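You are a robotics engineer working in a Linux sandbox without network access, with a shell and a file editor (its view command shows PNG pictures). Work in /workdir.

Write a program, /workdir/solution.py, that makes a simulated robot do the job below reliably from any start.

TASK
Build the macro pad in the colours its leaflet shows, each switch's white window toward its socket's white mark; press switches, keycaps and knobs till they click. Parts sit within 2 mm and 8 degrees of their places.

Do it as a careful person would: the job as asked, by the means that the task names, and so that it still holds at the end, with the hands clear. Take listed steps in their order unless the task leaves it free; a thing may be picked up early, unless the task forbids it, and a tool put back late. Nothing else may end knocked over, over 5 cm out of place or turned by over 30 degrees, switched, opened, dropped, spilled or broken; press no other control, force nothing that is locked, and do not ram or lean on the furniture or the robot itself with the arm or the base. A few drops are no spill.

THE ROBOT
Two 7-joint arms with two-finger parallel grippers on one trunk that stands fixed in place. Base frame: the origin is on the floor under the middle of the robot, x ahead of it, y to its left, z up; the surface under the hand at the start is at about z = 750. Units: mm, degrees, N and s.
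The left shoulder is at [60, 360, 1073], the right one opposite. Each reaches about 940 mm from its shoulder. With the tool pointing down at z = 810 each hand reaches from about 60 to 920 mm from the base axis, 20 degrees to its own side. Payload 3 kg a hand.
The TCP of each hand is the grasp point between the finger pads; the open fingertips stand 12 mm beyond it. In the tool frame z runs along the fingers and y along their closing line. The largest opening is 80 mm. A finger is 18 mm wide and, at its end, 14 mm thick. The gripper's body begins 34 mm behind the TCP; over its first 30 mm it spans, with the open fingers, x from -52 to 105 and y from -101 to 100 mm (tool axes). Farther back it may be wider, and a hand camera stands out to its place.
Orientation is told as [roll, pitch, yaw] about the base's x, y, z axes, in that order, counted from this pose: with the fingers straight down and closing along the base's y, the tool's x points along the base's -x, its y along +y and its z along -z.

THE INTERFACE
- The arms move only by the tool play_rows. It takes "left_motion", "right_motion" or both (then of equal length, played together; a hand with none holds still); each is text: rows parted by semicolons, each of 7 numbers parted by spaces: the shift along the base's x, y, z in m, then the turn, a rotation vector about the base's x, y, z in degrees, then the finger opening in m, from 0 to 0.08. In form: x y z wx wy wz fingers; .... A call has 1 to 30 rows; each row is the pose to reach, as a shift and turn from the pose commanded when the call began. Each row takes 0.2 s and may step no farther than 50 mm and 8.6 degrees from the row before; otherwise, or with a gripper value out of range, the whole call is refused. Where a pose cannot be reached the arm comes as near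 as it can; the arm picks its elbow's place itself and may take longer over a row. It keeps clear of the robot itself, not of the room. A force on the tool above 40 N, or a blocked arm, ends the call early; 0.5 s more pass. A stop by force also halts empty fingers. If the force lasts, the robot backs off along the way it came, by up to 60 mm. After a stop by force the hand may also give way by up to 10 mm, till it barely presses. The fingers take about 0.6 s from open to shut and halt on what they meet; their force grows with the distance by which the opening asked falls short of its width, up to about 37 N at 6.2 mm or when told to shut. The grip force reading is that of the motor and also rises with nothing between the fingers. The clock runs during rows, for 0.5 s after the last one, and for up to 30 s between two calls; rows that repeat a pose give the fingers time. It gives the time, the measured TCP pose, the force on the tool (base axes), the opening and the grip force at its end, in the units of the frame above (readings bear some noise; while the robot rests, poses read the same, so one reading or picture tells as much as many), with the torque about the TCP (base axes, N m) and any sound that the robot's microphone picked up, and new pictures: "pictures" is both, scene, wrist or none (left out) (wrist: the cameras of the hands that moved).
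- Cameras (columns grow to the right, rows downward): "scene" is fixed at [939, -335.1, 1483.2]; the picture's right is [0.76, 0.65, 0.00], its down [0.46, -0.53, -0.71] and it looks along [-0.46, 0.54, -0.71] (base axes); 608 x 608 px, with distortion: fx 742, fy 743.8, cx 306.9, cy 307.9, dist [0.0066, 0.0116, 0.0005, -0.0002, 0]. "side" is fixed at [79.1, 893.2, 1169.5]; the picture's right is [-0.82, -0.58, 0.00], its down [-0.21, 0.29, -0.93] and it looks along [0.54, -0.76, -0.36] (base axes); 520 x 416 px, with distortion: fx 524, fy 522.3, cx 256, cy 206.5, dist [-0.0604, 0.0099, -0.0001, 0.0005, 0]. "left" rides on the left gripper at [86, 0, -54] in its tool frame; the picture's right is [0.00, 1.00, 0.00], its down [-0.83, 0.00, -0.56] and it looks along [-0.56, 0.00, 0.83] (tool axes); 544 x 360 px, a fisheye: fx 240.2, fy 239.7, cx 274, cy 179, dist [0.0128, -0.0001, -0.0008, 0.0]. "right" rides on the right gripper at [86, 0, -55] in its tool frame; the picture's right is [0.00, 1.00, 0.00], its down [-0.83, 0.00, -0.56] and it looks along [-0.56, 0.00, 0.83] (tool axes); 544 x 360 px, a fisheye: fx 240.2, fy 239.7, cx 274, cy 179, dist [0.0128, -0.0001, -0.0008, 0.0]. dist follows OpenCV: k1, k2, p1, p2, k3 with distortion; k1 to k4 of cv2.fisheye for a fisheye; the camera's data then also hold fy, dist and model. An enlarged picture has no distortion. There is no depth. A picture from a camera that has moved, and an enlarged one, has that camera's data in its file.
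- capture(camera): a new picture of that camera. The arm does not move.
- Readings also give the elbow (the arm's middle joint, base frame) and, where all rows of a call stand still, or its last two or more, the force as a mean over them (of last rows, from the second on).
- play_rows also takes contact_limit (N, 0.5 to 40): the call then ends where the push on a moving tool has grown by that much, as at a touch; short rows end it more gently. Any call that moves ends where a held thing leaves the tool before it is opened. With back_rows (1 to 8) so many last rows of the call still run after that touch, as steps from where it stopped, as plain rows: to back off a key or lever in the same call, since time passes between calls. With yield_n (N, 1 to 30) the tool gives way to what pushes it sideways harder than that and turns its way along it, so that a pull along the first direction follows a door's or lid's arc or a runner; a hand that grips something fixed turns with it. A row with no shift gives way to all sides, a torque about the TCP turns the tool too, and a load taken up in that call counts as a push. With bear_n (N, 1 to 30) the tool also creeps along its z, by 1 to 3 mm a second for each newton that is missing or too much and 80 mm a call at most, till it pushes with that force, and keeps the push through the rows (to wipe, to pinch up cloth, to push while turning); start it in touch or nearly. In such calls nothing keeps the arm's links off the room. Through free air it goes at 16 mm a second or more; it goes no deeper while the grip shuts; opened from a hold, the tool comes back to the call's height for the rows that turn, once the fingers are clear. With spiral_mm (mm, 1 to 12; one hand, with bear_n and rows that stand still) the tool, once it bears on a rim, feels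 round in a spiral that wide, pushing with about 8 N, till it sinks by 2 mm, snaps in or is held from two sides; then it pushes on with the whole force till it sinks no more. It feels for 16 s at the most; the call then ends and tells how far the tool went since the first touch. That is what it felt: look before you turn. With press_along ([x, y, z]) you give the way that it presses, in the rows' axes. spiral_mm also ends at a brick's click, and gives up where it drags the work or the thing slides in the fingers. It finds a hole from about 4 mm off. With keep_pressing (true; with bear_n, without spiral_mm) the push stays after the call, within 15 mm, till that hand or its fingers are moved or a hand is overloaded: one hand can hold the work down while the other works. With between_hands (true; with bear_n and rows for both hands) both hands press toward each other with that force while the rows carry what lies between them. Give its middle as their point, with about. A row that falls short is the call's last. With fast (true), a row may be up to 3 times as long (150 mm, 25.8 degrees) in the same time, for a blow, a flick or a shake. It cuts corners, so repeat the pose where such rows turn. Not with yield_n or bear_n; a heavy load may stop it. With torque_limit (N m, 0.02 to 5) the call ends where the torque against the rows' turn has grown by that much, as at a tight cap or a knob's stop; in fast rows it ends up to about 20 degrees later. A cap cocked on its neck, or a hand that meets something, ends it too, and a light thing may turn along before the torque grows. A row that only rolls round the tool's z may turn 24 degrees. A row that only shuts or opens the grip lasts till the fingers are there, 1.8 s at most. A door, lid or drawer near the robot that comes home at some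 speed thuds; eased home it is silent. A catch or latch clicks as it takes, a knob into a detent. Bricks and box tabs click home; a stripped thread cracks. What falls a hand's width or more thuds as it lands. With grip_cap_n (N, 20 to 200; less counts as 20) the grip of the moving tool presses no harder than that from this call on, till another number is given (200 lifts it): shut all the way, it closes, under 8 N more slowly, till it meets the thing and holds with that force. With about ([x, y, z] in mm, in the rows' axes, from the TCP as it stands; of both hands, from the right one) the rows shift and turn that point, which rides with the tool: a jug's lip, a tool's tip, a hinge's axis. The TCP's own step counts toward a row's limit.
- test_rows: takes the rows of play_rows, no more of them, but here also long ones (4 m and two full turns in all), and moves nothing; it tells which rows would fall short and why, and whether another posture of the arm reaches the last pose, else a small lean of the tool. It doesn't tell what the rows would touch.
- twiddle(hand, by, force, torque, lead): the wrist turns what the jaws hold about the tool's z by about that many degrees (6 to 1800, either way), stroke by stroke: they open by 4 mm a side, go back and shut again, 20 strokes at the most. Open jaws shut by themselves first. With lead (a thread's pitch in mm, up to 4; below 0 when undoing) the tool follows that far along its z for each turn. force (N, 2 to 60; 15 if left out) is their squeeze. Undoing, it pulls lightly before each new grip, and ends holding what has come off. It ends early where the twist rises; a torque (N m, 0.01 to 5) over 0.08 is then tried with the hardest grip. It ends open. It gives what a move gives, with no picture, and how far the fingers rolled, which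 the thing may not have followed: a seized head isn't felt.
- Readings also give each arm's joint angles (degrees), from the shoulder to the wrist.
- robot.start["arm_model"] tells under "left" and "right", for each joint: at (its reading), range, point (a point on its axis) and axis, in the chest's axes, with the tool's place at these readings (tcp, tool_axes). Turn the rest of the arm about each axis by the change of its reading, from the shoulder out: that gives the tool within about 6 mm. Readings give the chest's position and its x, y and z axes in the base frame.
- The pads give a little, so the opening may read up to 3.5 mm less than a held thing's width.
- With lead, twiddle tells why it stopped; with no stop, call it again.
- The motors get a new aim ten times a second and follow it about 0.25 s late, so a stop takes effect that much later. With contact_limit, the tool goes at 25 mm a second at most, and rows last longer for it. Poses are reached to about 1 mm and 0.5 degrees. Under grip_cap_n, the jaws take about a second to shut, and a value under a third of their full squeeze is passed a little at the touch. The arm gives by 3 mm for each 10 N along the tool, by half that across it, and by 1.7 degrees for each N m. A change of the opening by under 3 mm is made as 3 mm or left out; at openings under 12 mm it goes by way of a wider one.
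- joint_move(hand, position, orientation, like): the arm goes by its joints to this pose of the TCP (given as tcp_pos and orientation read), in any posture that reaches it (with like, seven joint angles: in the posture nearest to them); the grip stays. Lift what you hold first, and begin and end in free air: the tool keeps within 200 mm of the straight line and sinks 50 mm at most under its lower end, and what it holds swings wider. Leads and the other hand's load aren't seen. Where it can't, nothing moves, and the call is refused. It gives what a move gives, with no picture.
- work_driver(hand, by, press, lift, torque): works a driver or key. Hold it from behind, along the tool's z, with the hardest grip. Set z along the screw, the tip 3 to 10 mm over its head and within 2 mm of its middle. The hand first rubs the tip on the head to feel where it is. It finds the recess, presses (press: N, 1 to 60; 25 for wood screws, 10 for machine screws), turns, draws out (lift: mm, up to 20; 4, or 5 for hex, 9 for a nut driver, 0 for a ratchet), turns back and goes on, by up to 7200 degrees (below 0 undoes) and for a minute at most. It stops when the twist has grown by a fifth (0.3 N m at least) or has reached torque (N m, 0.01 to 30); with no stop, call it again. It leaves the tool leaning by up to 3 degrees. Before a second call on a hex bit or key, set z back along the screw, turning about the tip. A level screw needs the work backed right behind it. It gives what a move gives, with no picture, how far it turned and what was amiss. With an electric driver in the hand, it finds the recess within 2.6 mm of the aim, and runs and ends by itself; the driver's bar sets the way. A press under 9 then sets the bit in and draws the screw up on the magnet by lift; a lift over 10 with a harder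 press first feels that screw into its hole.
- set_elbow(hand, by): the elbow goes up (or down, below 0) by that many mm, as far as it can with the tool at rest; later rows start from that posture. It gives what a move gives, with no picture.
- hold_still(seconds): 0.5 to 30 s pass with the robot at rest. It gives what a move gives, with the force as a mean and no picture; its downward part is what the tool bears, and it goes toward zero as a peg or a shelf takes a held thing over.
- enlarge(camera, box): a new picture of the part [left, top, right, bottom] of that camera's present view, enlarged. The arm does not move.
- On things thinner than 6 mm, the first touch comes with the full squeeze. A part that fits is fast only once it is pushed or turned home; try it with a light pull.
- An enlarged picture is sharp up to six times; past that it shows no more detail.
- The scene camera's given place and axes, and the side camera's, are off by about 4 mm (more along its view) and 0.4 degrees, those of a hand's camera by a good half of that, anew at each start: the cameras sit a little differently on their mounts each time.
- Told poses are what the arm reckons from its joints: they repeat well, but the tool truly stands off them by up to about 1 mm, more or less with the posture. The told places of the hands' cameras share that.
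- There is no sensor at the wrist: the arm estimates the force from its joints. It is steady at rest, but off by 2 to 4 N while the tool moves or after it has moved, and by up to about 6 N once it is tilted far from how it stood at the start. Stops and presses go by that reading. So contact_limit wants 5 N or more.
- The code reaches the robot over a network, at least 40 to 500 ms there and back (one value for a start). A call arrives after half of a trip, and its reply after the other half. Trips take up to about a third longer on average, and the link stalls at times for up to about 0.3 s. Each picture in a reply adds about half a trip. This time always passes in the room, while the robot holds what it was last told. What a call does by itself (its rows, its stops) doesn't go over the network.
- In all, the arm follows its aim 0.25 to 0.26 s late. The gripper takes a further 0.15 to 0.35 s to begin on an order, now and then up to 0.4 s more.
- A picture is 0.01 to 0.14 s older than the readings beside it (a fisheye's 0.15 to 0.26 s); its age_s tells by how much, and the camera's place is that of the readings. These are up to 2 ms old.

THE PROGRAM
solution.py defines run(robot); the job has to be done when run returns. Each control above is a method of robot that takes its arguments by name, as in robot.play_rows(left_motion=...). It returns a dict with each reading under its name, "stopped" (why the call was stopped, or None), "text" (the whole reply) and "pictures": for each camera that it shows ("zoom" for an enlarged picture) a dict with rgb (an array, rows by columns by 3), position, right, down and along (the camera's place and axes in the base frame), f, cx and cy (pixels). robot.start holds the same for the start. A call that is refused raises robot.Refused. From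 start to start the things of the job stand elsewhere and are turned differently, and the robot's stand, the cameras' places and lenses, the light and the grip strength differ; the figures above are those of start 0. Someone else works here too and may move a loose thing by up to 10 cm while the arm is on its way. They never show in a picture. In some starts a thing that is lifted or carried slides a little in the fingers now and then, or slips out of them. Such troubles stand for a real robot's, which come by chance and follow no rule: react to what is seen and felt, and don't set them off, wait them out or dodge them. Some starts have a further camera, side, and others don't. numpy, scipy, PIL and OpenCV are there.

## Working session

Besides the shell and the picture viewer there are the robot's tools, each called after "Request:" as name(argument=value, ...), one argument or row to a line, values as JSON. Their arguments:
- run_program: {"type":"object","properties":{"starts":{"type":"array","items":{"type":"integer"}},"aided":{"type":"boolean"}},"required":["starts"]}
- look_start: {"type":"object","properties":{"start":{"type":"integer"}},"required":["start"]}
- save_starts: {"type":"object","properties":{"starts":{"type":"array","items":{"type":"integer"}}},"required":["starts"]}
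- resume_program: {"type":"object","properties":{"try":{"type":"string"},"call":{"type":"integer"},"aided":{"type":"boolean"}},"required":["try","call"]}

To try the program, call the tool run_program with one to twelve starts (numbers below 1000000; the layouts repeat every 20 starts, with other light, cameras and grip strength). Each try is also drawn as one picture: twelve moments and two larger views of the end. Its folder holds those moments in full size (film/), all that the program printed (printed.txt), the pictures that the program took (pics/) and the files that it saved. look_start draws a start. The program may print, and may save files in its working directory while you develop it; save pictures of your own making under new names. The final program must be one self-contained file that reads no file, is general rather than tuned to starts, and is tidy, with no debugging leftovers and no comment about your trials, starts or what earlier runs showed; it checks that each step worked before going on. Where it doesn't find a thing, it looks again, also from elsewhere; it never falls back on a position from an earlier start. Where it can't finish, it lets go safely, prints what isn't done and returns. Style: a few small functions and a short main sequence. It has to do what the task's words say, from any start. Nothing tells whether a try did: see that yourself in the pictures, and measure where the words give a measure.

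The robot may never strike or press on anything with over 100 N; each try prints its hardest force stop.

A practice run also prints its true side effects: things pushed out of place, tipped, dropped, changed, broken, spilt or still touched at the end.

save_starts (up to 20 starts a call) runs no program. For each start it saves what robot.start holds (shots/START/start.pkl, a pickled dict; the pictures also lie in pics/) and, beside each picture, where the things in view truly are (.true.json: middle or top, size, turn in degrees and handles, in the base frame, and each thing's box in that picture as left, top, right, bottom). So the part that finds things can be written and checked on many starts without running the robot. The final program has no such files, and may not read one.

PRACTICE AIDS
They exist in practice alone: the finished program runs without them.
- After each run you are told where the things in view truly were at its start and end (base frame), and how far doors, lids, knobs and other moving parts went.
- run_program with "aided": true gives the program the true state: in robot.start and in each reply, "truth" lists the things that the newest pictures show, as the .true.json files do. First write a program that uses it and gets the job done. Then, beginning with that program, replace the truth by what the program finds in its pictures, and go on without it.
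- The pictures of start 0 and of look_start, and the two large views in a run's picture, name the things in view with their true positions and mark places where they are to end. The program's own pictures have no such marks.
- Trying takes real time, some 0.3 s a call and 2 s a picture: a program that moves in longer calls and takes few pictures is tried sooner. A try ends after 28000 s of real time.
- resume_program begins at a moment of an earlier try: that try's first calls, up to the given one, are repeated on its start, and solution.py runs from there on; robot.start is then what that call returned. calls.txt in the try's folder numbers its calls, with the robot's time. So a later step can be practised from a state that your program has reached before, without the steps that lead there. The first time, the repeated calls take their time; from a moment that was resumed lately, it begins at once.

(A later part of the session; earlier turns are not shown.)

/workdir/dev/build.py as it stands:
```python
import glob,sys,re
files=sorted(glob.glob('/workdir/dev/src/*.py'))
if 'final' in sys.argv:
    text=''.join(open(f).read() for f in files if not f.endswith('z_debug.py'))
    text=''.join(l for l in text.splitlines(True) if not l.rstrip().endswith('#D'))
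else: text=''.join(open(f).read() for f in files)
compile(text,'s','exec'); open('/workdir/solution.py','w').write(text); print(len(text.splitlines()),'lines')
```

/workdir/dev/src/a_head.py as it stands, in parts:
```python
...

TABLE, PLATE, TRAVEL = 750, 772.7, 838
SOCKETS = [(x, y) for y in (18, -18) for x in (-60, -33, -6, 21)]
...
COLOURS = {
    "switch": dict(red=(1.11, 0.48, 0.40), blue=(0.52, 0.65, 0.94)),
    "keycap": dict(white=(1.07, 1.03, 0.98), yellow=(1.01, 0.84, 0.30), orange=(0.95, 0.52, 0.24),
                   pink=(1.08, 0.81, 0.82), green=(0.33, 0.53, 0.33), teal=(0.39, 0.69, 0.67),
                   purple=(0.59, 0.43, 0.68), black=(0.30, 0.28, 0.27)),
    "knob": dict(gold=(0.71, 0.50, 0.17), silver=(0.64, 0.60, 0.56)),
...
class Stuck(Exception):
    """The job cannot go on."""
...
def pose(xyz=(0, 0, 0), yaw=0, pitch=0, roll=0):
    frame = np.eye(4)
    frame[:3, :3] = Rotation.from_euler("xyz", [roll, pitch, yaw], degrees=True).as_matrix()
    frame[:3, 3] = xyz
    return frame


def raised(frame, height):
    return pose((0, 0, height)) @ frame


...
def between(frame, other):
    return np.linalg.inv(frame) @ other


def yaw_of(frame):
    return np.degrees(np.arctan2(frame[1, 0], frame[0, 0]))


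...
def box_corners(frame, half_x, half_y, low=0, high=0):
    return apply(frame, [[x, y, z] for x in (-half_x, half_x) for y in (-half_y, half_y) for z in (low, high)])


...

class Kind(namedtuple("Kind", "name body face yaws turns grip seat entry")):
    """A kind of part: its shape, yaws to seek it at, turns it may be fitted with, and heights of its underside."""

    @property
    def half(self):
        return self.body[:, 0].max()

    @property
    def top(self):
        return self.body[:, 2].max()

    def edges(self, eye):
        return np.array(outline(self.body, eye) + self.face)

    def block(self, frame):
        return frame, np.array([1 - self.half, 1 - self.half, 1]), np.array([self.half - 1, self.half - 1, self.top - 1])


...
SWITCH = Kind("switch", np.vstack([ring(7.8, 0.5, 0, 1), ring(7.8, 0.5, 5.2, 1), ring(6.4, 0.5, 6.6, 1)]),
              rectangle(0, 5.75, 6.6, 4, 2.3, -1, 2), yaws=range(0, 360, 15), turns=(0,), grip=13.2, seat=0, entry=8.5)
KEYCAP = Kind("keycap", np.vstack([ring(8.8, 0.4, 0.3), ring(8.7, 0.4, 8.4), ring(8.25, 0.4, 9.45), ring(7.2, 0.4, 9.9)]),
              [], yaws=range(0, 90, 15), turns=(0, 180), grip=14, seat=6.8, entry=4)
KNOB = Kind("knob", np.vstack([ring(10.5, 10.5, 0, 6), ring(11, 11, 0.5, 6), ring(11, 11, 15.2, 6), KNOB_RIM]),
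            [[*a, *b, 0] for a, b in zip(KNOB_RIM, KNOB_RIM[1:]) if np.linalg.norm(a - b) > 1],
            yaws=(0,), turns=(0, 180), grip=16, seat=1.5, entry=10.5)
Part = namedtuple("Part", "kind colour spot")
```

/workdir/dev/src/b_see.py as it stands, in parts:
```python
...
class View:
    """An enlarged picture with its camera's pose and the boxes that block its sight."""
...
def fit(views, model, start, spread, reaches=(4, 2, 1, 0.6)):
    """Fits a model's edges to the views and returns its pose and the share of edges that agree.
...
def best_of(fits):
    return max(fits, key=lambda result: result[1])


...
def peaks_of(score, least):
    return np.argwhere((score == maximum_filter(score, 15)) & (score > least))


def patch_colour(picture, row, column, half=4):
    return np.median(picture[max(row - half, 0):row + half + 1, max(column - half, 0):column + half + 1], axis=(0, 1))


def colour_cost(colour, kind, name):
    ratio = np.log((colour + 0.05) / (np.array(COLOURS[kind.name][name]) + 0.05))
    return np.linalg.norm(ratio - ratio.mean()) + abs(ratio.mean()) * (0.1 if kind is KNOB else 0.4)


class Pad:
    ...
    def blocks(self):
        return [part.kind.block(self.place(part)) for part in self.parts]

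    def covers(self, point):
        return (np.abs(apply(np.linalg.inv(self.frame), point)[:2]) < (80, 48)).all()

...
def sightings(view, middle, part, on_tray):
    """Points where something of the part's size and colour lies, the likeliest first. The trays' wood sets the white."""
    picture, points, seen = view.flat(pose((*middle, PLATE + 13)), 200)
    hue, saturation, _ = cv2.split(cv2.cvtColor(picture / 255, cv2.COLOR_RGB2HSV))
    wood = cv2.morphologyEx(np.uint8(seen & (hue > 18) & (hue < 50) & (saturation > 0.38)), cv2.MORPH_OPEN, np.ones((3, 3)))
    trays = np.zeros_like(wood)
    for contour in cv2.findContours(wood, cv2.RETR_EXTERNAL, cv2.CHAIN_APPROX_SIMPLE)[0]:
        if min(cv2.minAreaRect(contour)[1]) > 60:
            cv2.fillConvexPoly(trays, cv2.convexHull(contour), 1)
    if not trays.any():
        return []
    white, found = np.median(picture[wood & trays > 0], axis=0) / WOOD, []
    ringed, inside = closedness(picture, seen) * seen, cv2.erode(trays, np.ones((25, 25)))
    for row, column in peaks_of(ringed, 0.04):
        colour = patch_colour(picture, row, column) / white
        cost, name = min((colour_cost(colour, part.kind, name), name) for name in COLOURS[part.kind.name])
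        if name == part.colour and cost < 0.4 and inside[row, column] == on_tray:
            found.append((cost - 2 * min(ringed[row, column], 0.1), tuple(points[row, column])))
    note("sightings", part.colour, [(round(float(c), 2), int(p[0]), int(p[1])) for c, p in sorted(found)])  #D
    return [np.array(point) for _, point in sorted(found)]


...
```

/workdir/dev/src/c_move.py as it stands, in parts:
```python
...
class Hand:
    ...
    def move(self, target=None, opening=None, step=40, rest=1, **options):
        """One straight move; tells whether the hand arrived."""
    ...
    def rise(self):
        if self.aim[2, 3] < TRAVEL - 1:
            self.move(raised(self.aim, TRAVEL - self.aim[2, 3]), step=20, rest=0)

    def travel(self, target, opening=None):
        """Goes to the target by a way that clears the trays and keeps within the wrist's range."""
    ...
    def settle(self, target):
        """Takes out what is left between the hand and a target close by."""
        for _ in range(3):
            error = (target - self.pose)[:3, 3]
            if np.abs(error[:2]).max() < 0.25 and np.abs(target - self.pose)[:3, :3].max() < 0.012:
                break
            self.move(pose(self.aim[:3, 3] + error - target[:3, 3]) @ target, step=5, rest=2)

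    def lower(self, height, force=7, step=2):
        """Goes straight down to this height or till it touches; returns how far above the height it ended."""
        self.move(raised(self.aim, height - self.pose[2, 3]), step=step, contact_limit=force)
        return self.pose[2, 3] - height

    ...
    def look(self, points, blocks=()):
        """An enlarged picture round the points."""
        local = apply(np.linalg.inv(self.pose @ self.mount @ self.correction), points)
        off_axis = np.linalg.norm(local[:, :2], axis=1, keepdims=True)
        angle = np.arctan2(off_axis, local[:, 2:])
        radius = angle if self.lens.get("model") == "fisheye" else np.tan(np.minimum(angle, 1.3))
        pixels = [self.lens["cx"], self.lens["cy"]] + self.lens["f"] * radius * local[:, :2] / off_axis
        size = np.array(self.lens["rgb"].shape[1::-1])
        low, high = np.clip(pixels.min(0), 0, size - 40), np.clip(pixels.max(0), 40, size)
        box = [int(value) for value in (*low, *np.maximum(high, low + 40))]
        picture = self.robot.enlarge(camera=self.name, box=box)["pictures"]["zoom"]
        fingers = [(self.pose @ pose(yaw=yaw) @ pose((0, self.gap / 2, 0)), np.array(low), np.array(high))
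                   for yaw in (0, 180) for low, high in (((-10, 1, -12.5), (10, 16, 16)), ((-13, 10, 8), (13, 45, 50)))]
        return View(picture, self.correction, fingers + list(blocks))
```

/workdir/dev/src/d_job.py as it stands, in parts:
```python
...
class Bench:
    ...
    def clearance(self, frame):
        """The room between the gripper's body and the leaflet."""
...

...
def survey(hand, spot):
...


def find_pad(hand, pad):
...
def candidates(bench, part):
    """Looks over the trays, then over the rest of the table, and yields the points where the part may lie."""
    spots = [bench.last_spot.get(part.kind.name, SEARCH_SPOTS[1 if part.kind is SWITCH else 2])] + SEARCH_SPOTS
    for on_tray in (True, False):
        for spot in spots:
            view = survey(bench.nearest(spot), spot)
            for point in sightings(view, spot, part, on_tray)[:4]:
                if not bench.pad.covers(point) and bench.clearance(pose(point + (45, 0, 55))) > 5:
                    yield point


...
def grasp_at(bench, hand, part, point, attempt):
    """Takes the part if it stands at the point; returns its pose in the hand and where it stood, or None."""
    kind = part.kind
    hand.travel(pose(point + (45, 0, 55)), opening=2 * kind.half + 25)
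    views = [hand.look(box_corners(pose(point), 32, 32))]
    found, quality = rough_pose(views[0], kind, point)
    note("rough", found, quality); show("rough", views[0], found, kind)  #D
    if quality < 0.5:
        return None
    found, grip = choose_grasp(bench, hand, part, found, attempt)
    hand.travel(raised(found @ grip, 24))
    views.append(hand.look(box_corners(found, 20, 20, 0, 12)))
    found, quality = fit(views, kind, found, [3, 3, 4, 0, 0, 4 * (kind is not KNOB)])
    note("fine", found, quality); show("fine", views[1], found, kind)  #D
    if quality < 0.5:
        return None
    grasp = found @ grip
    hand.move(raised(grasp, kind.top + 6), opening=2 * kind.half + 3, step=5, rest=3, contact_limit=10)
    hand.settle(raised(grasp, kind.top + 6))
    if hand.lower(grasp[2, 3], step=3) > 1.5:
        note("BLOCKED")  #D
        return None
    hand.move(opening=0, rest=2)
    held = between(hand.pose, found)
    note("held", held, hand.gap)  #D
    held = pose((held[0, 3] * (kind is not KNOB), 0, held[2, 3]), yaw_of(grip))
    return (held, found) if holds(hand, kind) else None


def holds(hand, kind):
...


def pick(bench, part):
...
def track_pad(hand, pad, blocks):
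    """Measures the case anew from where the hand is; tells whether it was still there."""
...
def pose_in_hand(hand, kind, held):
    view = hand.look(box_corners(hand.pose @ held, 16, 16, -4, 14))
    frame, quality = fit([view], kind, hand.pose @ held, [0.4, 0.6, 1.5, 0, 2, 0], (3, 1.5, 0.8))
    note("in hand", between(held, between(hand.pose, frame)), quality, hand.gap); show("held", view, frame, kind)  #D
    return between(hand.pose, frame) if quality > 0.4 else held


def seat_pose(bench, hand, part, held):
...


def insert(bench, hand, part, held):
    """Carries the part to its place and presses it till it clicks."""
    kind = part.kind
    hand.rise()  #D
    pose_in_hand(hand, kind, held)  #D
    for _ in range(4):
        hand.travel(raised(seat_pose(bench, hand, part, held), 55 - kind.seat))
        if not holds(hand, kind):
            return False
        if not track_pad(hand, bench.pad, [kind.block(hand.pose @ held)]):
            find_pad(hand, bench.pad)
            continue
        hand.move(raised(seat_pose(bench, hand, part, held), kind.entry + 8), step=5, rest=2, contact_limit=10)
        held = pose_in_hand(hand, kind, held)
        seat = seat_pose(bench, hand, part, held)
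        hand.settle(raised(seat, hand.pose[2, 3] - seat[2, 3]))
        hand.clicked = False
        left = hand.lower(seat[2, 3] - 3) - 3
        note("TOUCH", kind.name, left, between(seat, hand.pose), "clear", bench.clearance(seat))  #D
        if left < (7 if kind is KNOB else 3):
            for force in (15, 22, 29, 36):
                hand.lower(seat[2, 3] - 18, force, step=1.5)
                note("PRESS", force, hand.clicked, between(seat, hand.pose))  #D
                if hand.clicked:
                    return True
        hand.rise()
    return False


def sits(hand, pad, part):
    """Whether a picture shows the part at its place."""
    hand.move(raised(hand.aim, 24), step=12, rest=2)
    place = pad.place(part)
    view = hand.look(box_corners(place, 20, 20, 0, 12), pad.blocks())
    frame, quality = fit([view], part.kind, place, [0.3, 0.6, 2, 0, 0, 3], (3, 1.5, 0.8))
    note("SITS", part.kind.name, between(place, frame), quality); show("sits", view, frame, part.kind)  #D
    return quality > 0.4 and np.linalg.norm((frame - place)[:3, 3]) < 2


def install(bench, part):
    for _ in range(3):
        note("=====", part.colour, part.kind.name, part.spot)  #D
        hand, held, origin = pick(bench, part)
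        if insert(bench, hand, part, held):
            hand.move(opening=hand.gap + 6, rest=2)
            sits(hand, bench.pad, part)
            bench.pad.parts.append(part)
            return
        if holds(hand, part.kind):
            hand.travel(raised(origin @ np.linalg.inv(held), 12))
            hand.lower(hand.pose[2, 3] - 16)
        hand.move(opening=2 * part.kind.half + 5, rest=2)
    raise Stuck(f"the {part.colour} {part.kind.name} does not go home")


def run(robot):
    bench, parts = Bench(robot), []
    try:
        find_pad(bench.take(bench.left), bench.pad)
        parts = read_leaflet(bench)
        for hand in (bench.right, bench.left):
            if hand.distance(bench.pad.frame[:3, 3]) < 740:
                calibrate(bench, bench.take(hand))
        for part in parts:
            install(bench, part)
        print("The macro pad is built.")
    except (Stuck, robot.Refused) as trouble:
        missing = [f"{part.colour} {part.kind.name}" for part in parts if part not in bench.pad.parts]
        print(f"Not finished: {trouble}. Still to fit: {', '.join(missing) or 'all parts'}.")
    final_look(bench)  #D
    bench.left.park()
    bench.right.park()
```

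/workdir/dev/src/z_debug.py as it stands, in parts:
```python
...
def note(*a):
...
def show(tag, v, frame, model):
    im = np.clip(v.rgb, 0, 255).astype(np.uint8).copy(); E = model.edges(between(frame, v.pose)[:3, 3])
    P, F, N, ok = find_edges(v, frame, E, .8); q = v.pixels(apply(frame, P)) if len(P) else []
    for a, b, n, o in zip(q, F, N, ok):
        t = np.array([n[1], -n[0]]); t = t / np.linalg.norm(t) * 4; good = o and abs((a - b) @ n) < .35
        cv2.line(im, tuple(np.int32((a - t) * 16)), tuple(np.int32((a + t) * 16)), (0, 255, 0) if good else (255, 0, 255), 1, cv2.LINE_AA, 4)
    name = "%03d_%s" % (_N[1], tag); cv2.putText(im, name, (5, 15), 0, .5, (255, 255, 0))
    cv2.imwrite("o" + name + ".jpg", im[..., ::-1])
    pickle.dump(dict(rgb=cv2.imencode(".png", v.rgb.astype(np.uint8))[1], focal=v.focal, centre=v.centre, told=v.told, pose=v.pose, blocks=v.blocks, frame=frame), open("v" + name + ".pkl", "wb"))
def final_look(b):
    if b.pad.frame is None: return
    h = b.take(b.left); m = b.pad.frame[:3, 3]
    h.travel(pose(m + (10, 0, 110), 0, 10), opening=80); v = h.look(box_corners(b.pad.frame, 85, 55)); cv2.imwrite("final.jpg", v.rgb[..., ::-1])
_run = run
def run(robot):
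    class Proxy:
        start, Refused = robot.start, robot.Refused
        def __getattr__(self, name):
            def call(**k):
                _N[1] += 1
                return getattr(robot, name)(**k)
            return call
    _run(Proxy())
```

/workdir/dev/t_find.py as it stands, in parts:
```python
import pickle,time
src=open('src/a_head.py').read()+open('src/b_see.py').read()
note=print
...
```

```bash
cd /workdir/dev/src; python - <<'E'
s=open('a_head.py').read()
s=s.replace('TABLE, PLATE, TRAVEL = 750, 772.7, 838','TABLE, PLATE, TRAVEL = 750, 772.7, 824')
s=s.replace('"name body face yaws turns grip seat entry"','"name body face yaws turns grip seat entry crown"')
s=s.replace('grip=13.2, seat=0, entry=8.5','grip=10.5, seat=0.3, entry=8.5, crown=10')
s=s.replace('grip=14, seat=6.8, entry=4','grip=13.5, seat=6.8, entry=4, crown=9.9')
s=s.replace('grip=16, seat=1.5, entry=10.5','grip=14, seat=0.5, entry=11.5, crown=16.2')
open('a_head.py','w').write(s)

s=open('b_see.py').read()
s=s.replace('''    ratio = np.log((colour + 0.05) / (np.array(COLOURS[kind.name][name]) + 0.05))
    return np.linalg.norm(ratio - ratio.mean()) + abs(ratio.mean()) * (0.1 if kind is KNOB else 0.4)
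''','''    ratio = np.log((colour + 0.05) / (np.array(COLOURS[kind.name][name]) + 0.05))
    return ratio.std(-1) * 3 ** 0.5 + np.abs(ratio.mean(-1)) * (0.1 if kind is KNOB else 0.4)
''')
s=s.replace('''    for row, column in peaks_of(ringed, 0.04):
        colour = patch_colour(picture, row, column) / white
        cost, name = min((colour_cost(colour, part.kind, name), name) for name in COLOURS[part.kind.name])
        if name == part.colour and cost < 0.4 and inside[row, column] == on_tray:
            found.append((cost - 2 * min(ringed[row, column], 0.1), tuple(points[row, column])))
''','''    costs = {name: colour_cost(picture / white, part.kind, name) for name in COLOURS[part.kind.name]}
    alike = np.exp(-(costs[part.colour] / 0.22) ** 2) * (costs[part.colour] == np.min(list(costs.values()), axis=0))
    alike = cv2.blur(alike, (13, 13))
    for row, column in peaks_of(ringed, 0.04):
        if alike[row, column] > 0.12 and inside[row, column] == on_tray:
            found.append((-alike[row, column] * min(ringed[row, column], 0.08) / 0.08, tuple(points[row, column])))
''')
open('b_see.py','w').write(s)

s=open('c_move.py').read()
s=s.replace('''        for _ in range(3):
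            error = (target - self.pose)[:3, 3]
            if np.abs(error[:2]).max() < 0.25 and np.abs(target - self.pose)[:3, :3].max() < 0.012:''','''        for _ in range(2):
            error = (target - self.pose)[:3, 3]
            if np.abs(error[:2]).max() < 0.35 and np.abs(target - self.pose)[:3, :3].max() < 0.015:''')
s=s.replace("self.move(pose(self.aim[:3, 3] + error - target[:3, 3]) @ target, step=5, rest=2)","self.move(pose(self.aim[:3, 3] + error - target[:3, 3]) @ target, step=5)")
s=s.replace('''        return View(picture, self.correction, fingers + list(blocks))''','''        view = View(picture, self.correction, fingers + list(blocks))  #D
        keep(view, self)  #D
        return View(picture, self.correction, fingers + list(blocks))''')
open('c_move.py','w').write(s)

s=open('d_job.py').read()
s=s.replace('''    if quality < 0.5:
        return None
    found, grip''','''    if quality < 0.7:
        return None
    found, grip''').replace('''    if quality < 0.5:
        return None
    grasp =''','''    if quality < 0.62:
        return None
    grasp =''')
s=s.replace("hand.travel(raised(found @ grip, 24))","hand.travel(raised(found @ grip, 26))")
s=s.replace('''    frame, quality = fit([view], kind, hand.pose @ held, [0.4, 0.6, 1.5, 0, 2, 0], (3, 1.5, 0.8))
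''','''    frame, quality = best_of(fit([view], kind, raised(hand.pose @ held, -slide), [0.3, 0.3, 1, 0, 0.7, 0], (1.2, 0.8))
                             for slide in (0, 1.5, 3, 4.5))
''')
a=s.index('def insert('); b=s.index('def run(')
s=s[:a]+'''def insert(bench, hand, part, held):
    """Carries the part to its place and sets it in; tells whether it went in."""
    kind = part.kind
    hand.rise()  #D
    pose_in_hand(hand, kind, held)  #D
    for _ in range(4):
        hand.travel(raised(seat_pose(bench, hand, part, held), 44 - kind.seat))
        if not holds(hand, kind):
            dropped(bench, hand, part)  #D
            return False
        if not track_pad(hand, bench.pad, [kind.block(hand.pose @ held)]):
            find_pad(hand, bench.pad)
            continue
        hand.move(raised(seat_pose(bench, hand, part, held), kind.entry + 8), step=5, rest=2, contact_limit=10)
        held = pose_in_hand(hand, kind, held)
        seat = seat_pose(bench, hand, part, held)
        hand.settle(raised(seat, hand.pose[2, 3] - seat[2, 3]))
        hand.clicked = False
        left = hand.lower(seat[2, 3] - 3) - 3
        note("TOUCH", kind.name, left, between(seat, hand.pose), "clear", bench.clearance(seat), hand.gap)  #D
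        if left < 3 and holds(hand, kind):
            return True
        hand.rise()
    return False


def press(hand, pad, part):
    """Lets go of the part and pushes on its top with the shut fingers till it clicks."""
    top = pose(pad.place(part)[:3, 3] + (0, 0, part.kind.crown + 12), yaw_of(hand.aim))
    hand.move(opening=2 * part.kind.half + 4, rest=2)
    hand.move(raised(top, 8), step=10, rest=0)
    hand.move(opening=0, rest=0)
    for force in (10, 14, 18, 22, 26, 30, 35):
        if not hand.clicked:
            left = hand.lower(top[2, 3] - 18, force, step=1.5) - 18
            note("PRESS", part.kind.name, force, hand.clicked, left)  #D
    return hand.clicked


def sits(hand, pad, part):
    """Whether a picture shows the part at its place."""
    hand.move(raised(hand.aim, 16), opening=30, step=12, rest=2)
    place = pad.place(part)
    view = hand.look(box_corners(place, 20, 20, 0, 12), pad.blocks())
    frame, quality = fit([view], part.kind, place, [0.3, 0.6, 2, 0, 0, 3], (3, 1.5, 0.8))
    note("SITS", part.kind.name, between(place, frame), quality); show("sits", view, frame, part.kind)  #D
    return quality > 0.4 and np.linalg.norm((frame - place)[:3, 3]) < 2


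def install(bench, part):
    for _ in range(3):
        note("=====", part.colour, part.kind.name, part.spot)  #D
        hand, held, origin = pick(bench, part)
        if insert(bench, hand, part, held):
            press(hand, bench.pad, part)
            sits(hand, bench.pad, part)
            bench.pad.parts.append(part)
            return
        if holds(hand, part.kind):
            hand.travel(raised(origin @ np.linalg.inv(held), 12))
            hand.lower(hand.pose[2, 3] - 16)
        hand.move(opening=2 * part.kind.half + 5, rest=2)
    raise Stuck(f"the {part.colour} {part.kind.name} does not go home")


'''+s[b:]
s=s.replace('''            install(bench, part)
''','''            try_install(bench, part)
''').replace("for on_tray in (True, False):","for on_tray in (True,):")
open('d_job.py','w').write(s)

s=open('z_debug.py').read()
s=s.replace('''    pickle.dump(dict(rgb=cv2.imencode(".png", v.rgb.astype(np.uint8))[1], focal=v.focal, centre=v.centre, told=v.told, pose=v.pose, blocks=v.blocks, frame=frame), open("v" + name + ".pkl", "wb"))
''','''    pickle.dump(frame, open("f" + name + ".pkl", "wb"))
def keep(v, h):
    pickle.dump(dict(rgb=cv2.imencode(".jpg", v.rgb[..., ::-1].astype(np.uint8), [1, 97, cv2.IMWRITE_JPEG_SAMPLING_FACTOR, cv2.IMWRITE_JPEG_SAMPLING_FACTOR_444])[1], focal=v.focal, centre=v.centre, told=v.told, pose=v.pose, blocks=v.blocks, hand=h.pose, gap=h.gap, name=h.name, truth=_T[0]), open("v%03d.pkl" % _N[1], "wb"))
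_T = [None]
def try_install(b, part):
    if part.kind is KEYCAP and not any(p.spot == part.spot for p in b.pad.parts): return
    try: install(b, part)
    except Stuck as e: note("SKIP", e); print("skip", e)
def dropped(b, h, part):
    at = h.pose[:3, 3]; note("DROP", part.colour, part.kind.name, h.pose); print("DROP", part.colour, part.kind.name, at)
    h.move(opening=40); survey(h, at[:2]); T = _T[0] or []
    T = [t for t in T if part.colour in t["name"] and part.kind.name in t["name"] and not any(np.allclose(t["centre"], s["centre"], atol=2.5) and abs(t["yaw"] - s["yaw"]) < 5 for s in _T[1] if s["name"] == t["name"])]
    for t in T:
        if part.kind is SWITCH and abs(t["centre"][2] - 774) < 2 and b.pad.covers(t["centre"]): continue
        note("LIES", t); print("LIES", t["centre"], t["tilt"], t["yaw"]); c = np.array(t["centre"])
        for yaw, off in ((0, (45, 0, 55)), (-70 * h.side, (0, 0, 50)), (50 * h.side, (0, 0, 50))):
            h.travel(pose(c, yaw) @ pose(off)); h.look(box_corners(pose(c), 26, 26))
''').replace('v.rgb[..., ::-1])\n_run','v.rgb[..., ::-1].astype(np.uint8))\n_run')
s=s.replace('''                return getattr(robot, name)(**k)
''','''                r = getattr(robot, name)(**k); _T[0] = r.get("truth") or _T[0]
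                return r
''').replace("    _run(Proxy())","    _T.append(robot.start.get('truth') or []); _run(Proxy())")
open('z_debug.py','w').write(s)
E
cd ..; python build.py; df -h /workdir | tail -1; du -sh ../runs/009*
```

```text
773 lines
/dev/vda        252G  2.1G   80G   3% /
42M	../runs/009_start0
100M	../runs/009_start2
```

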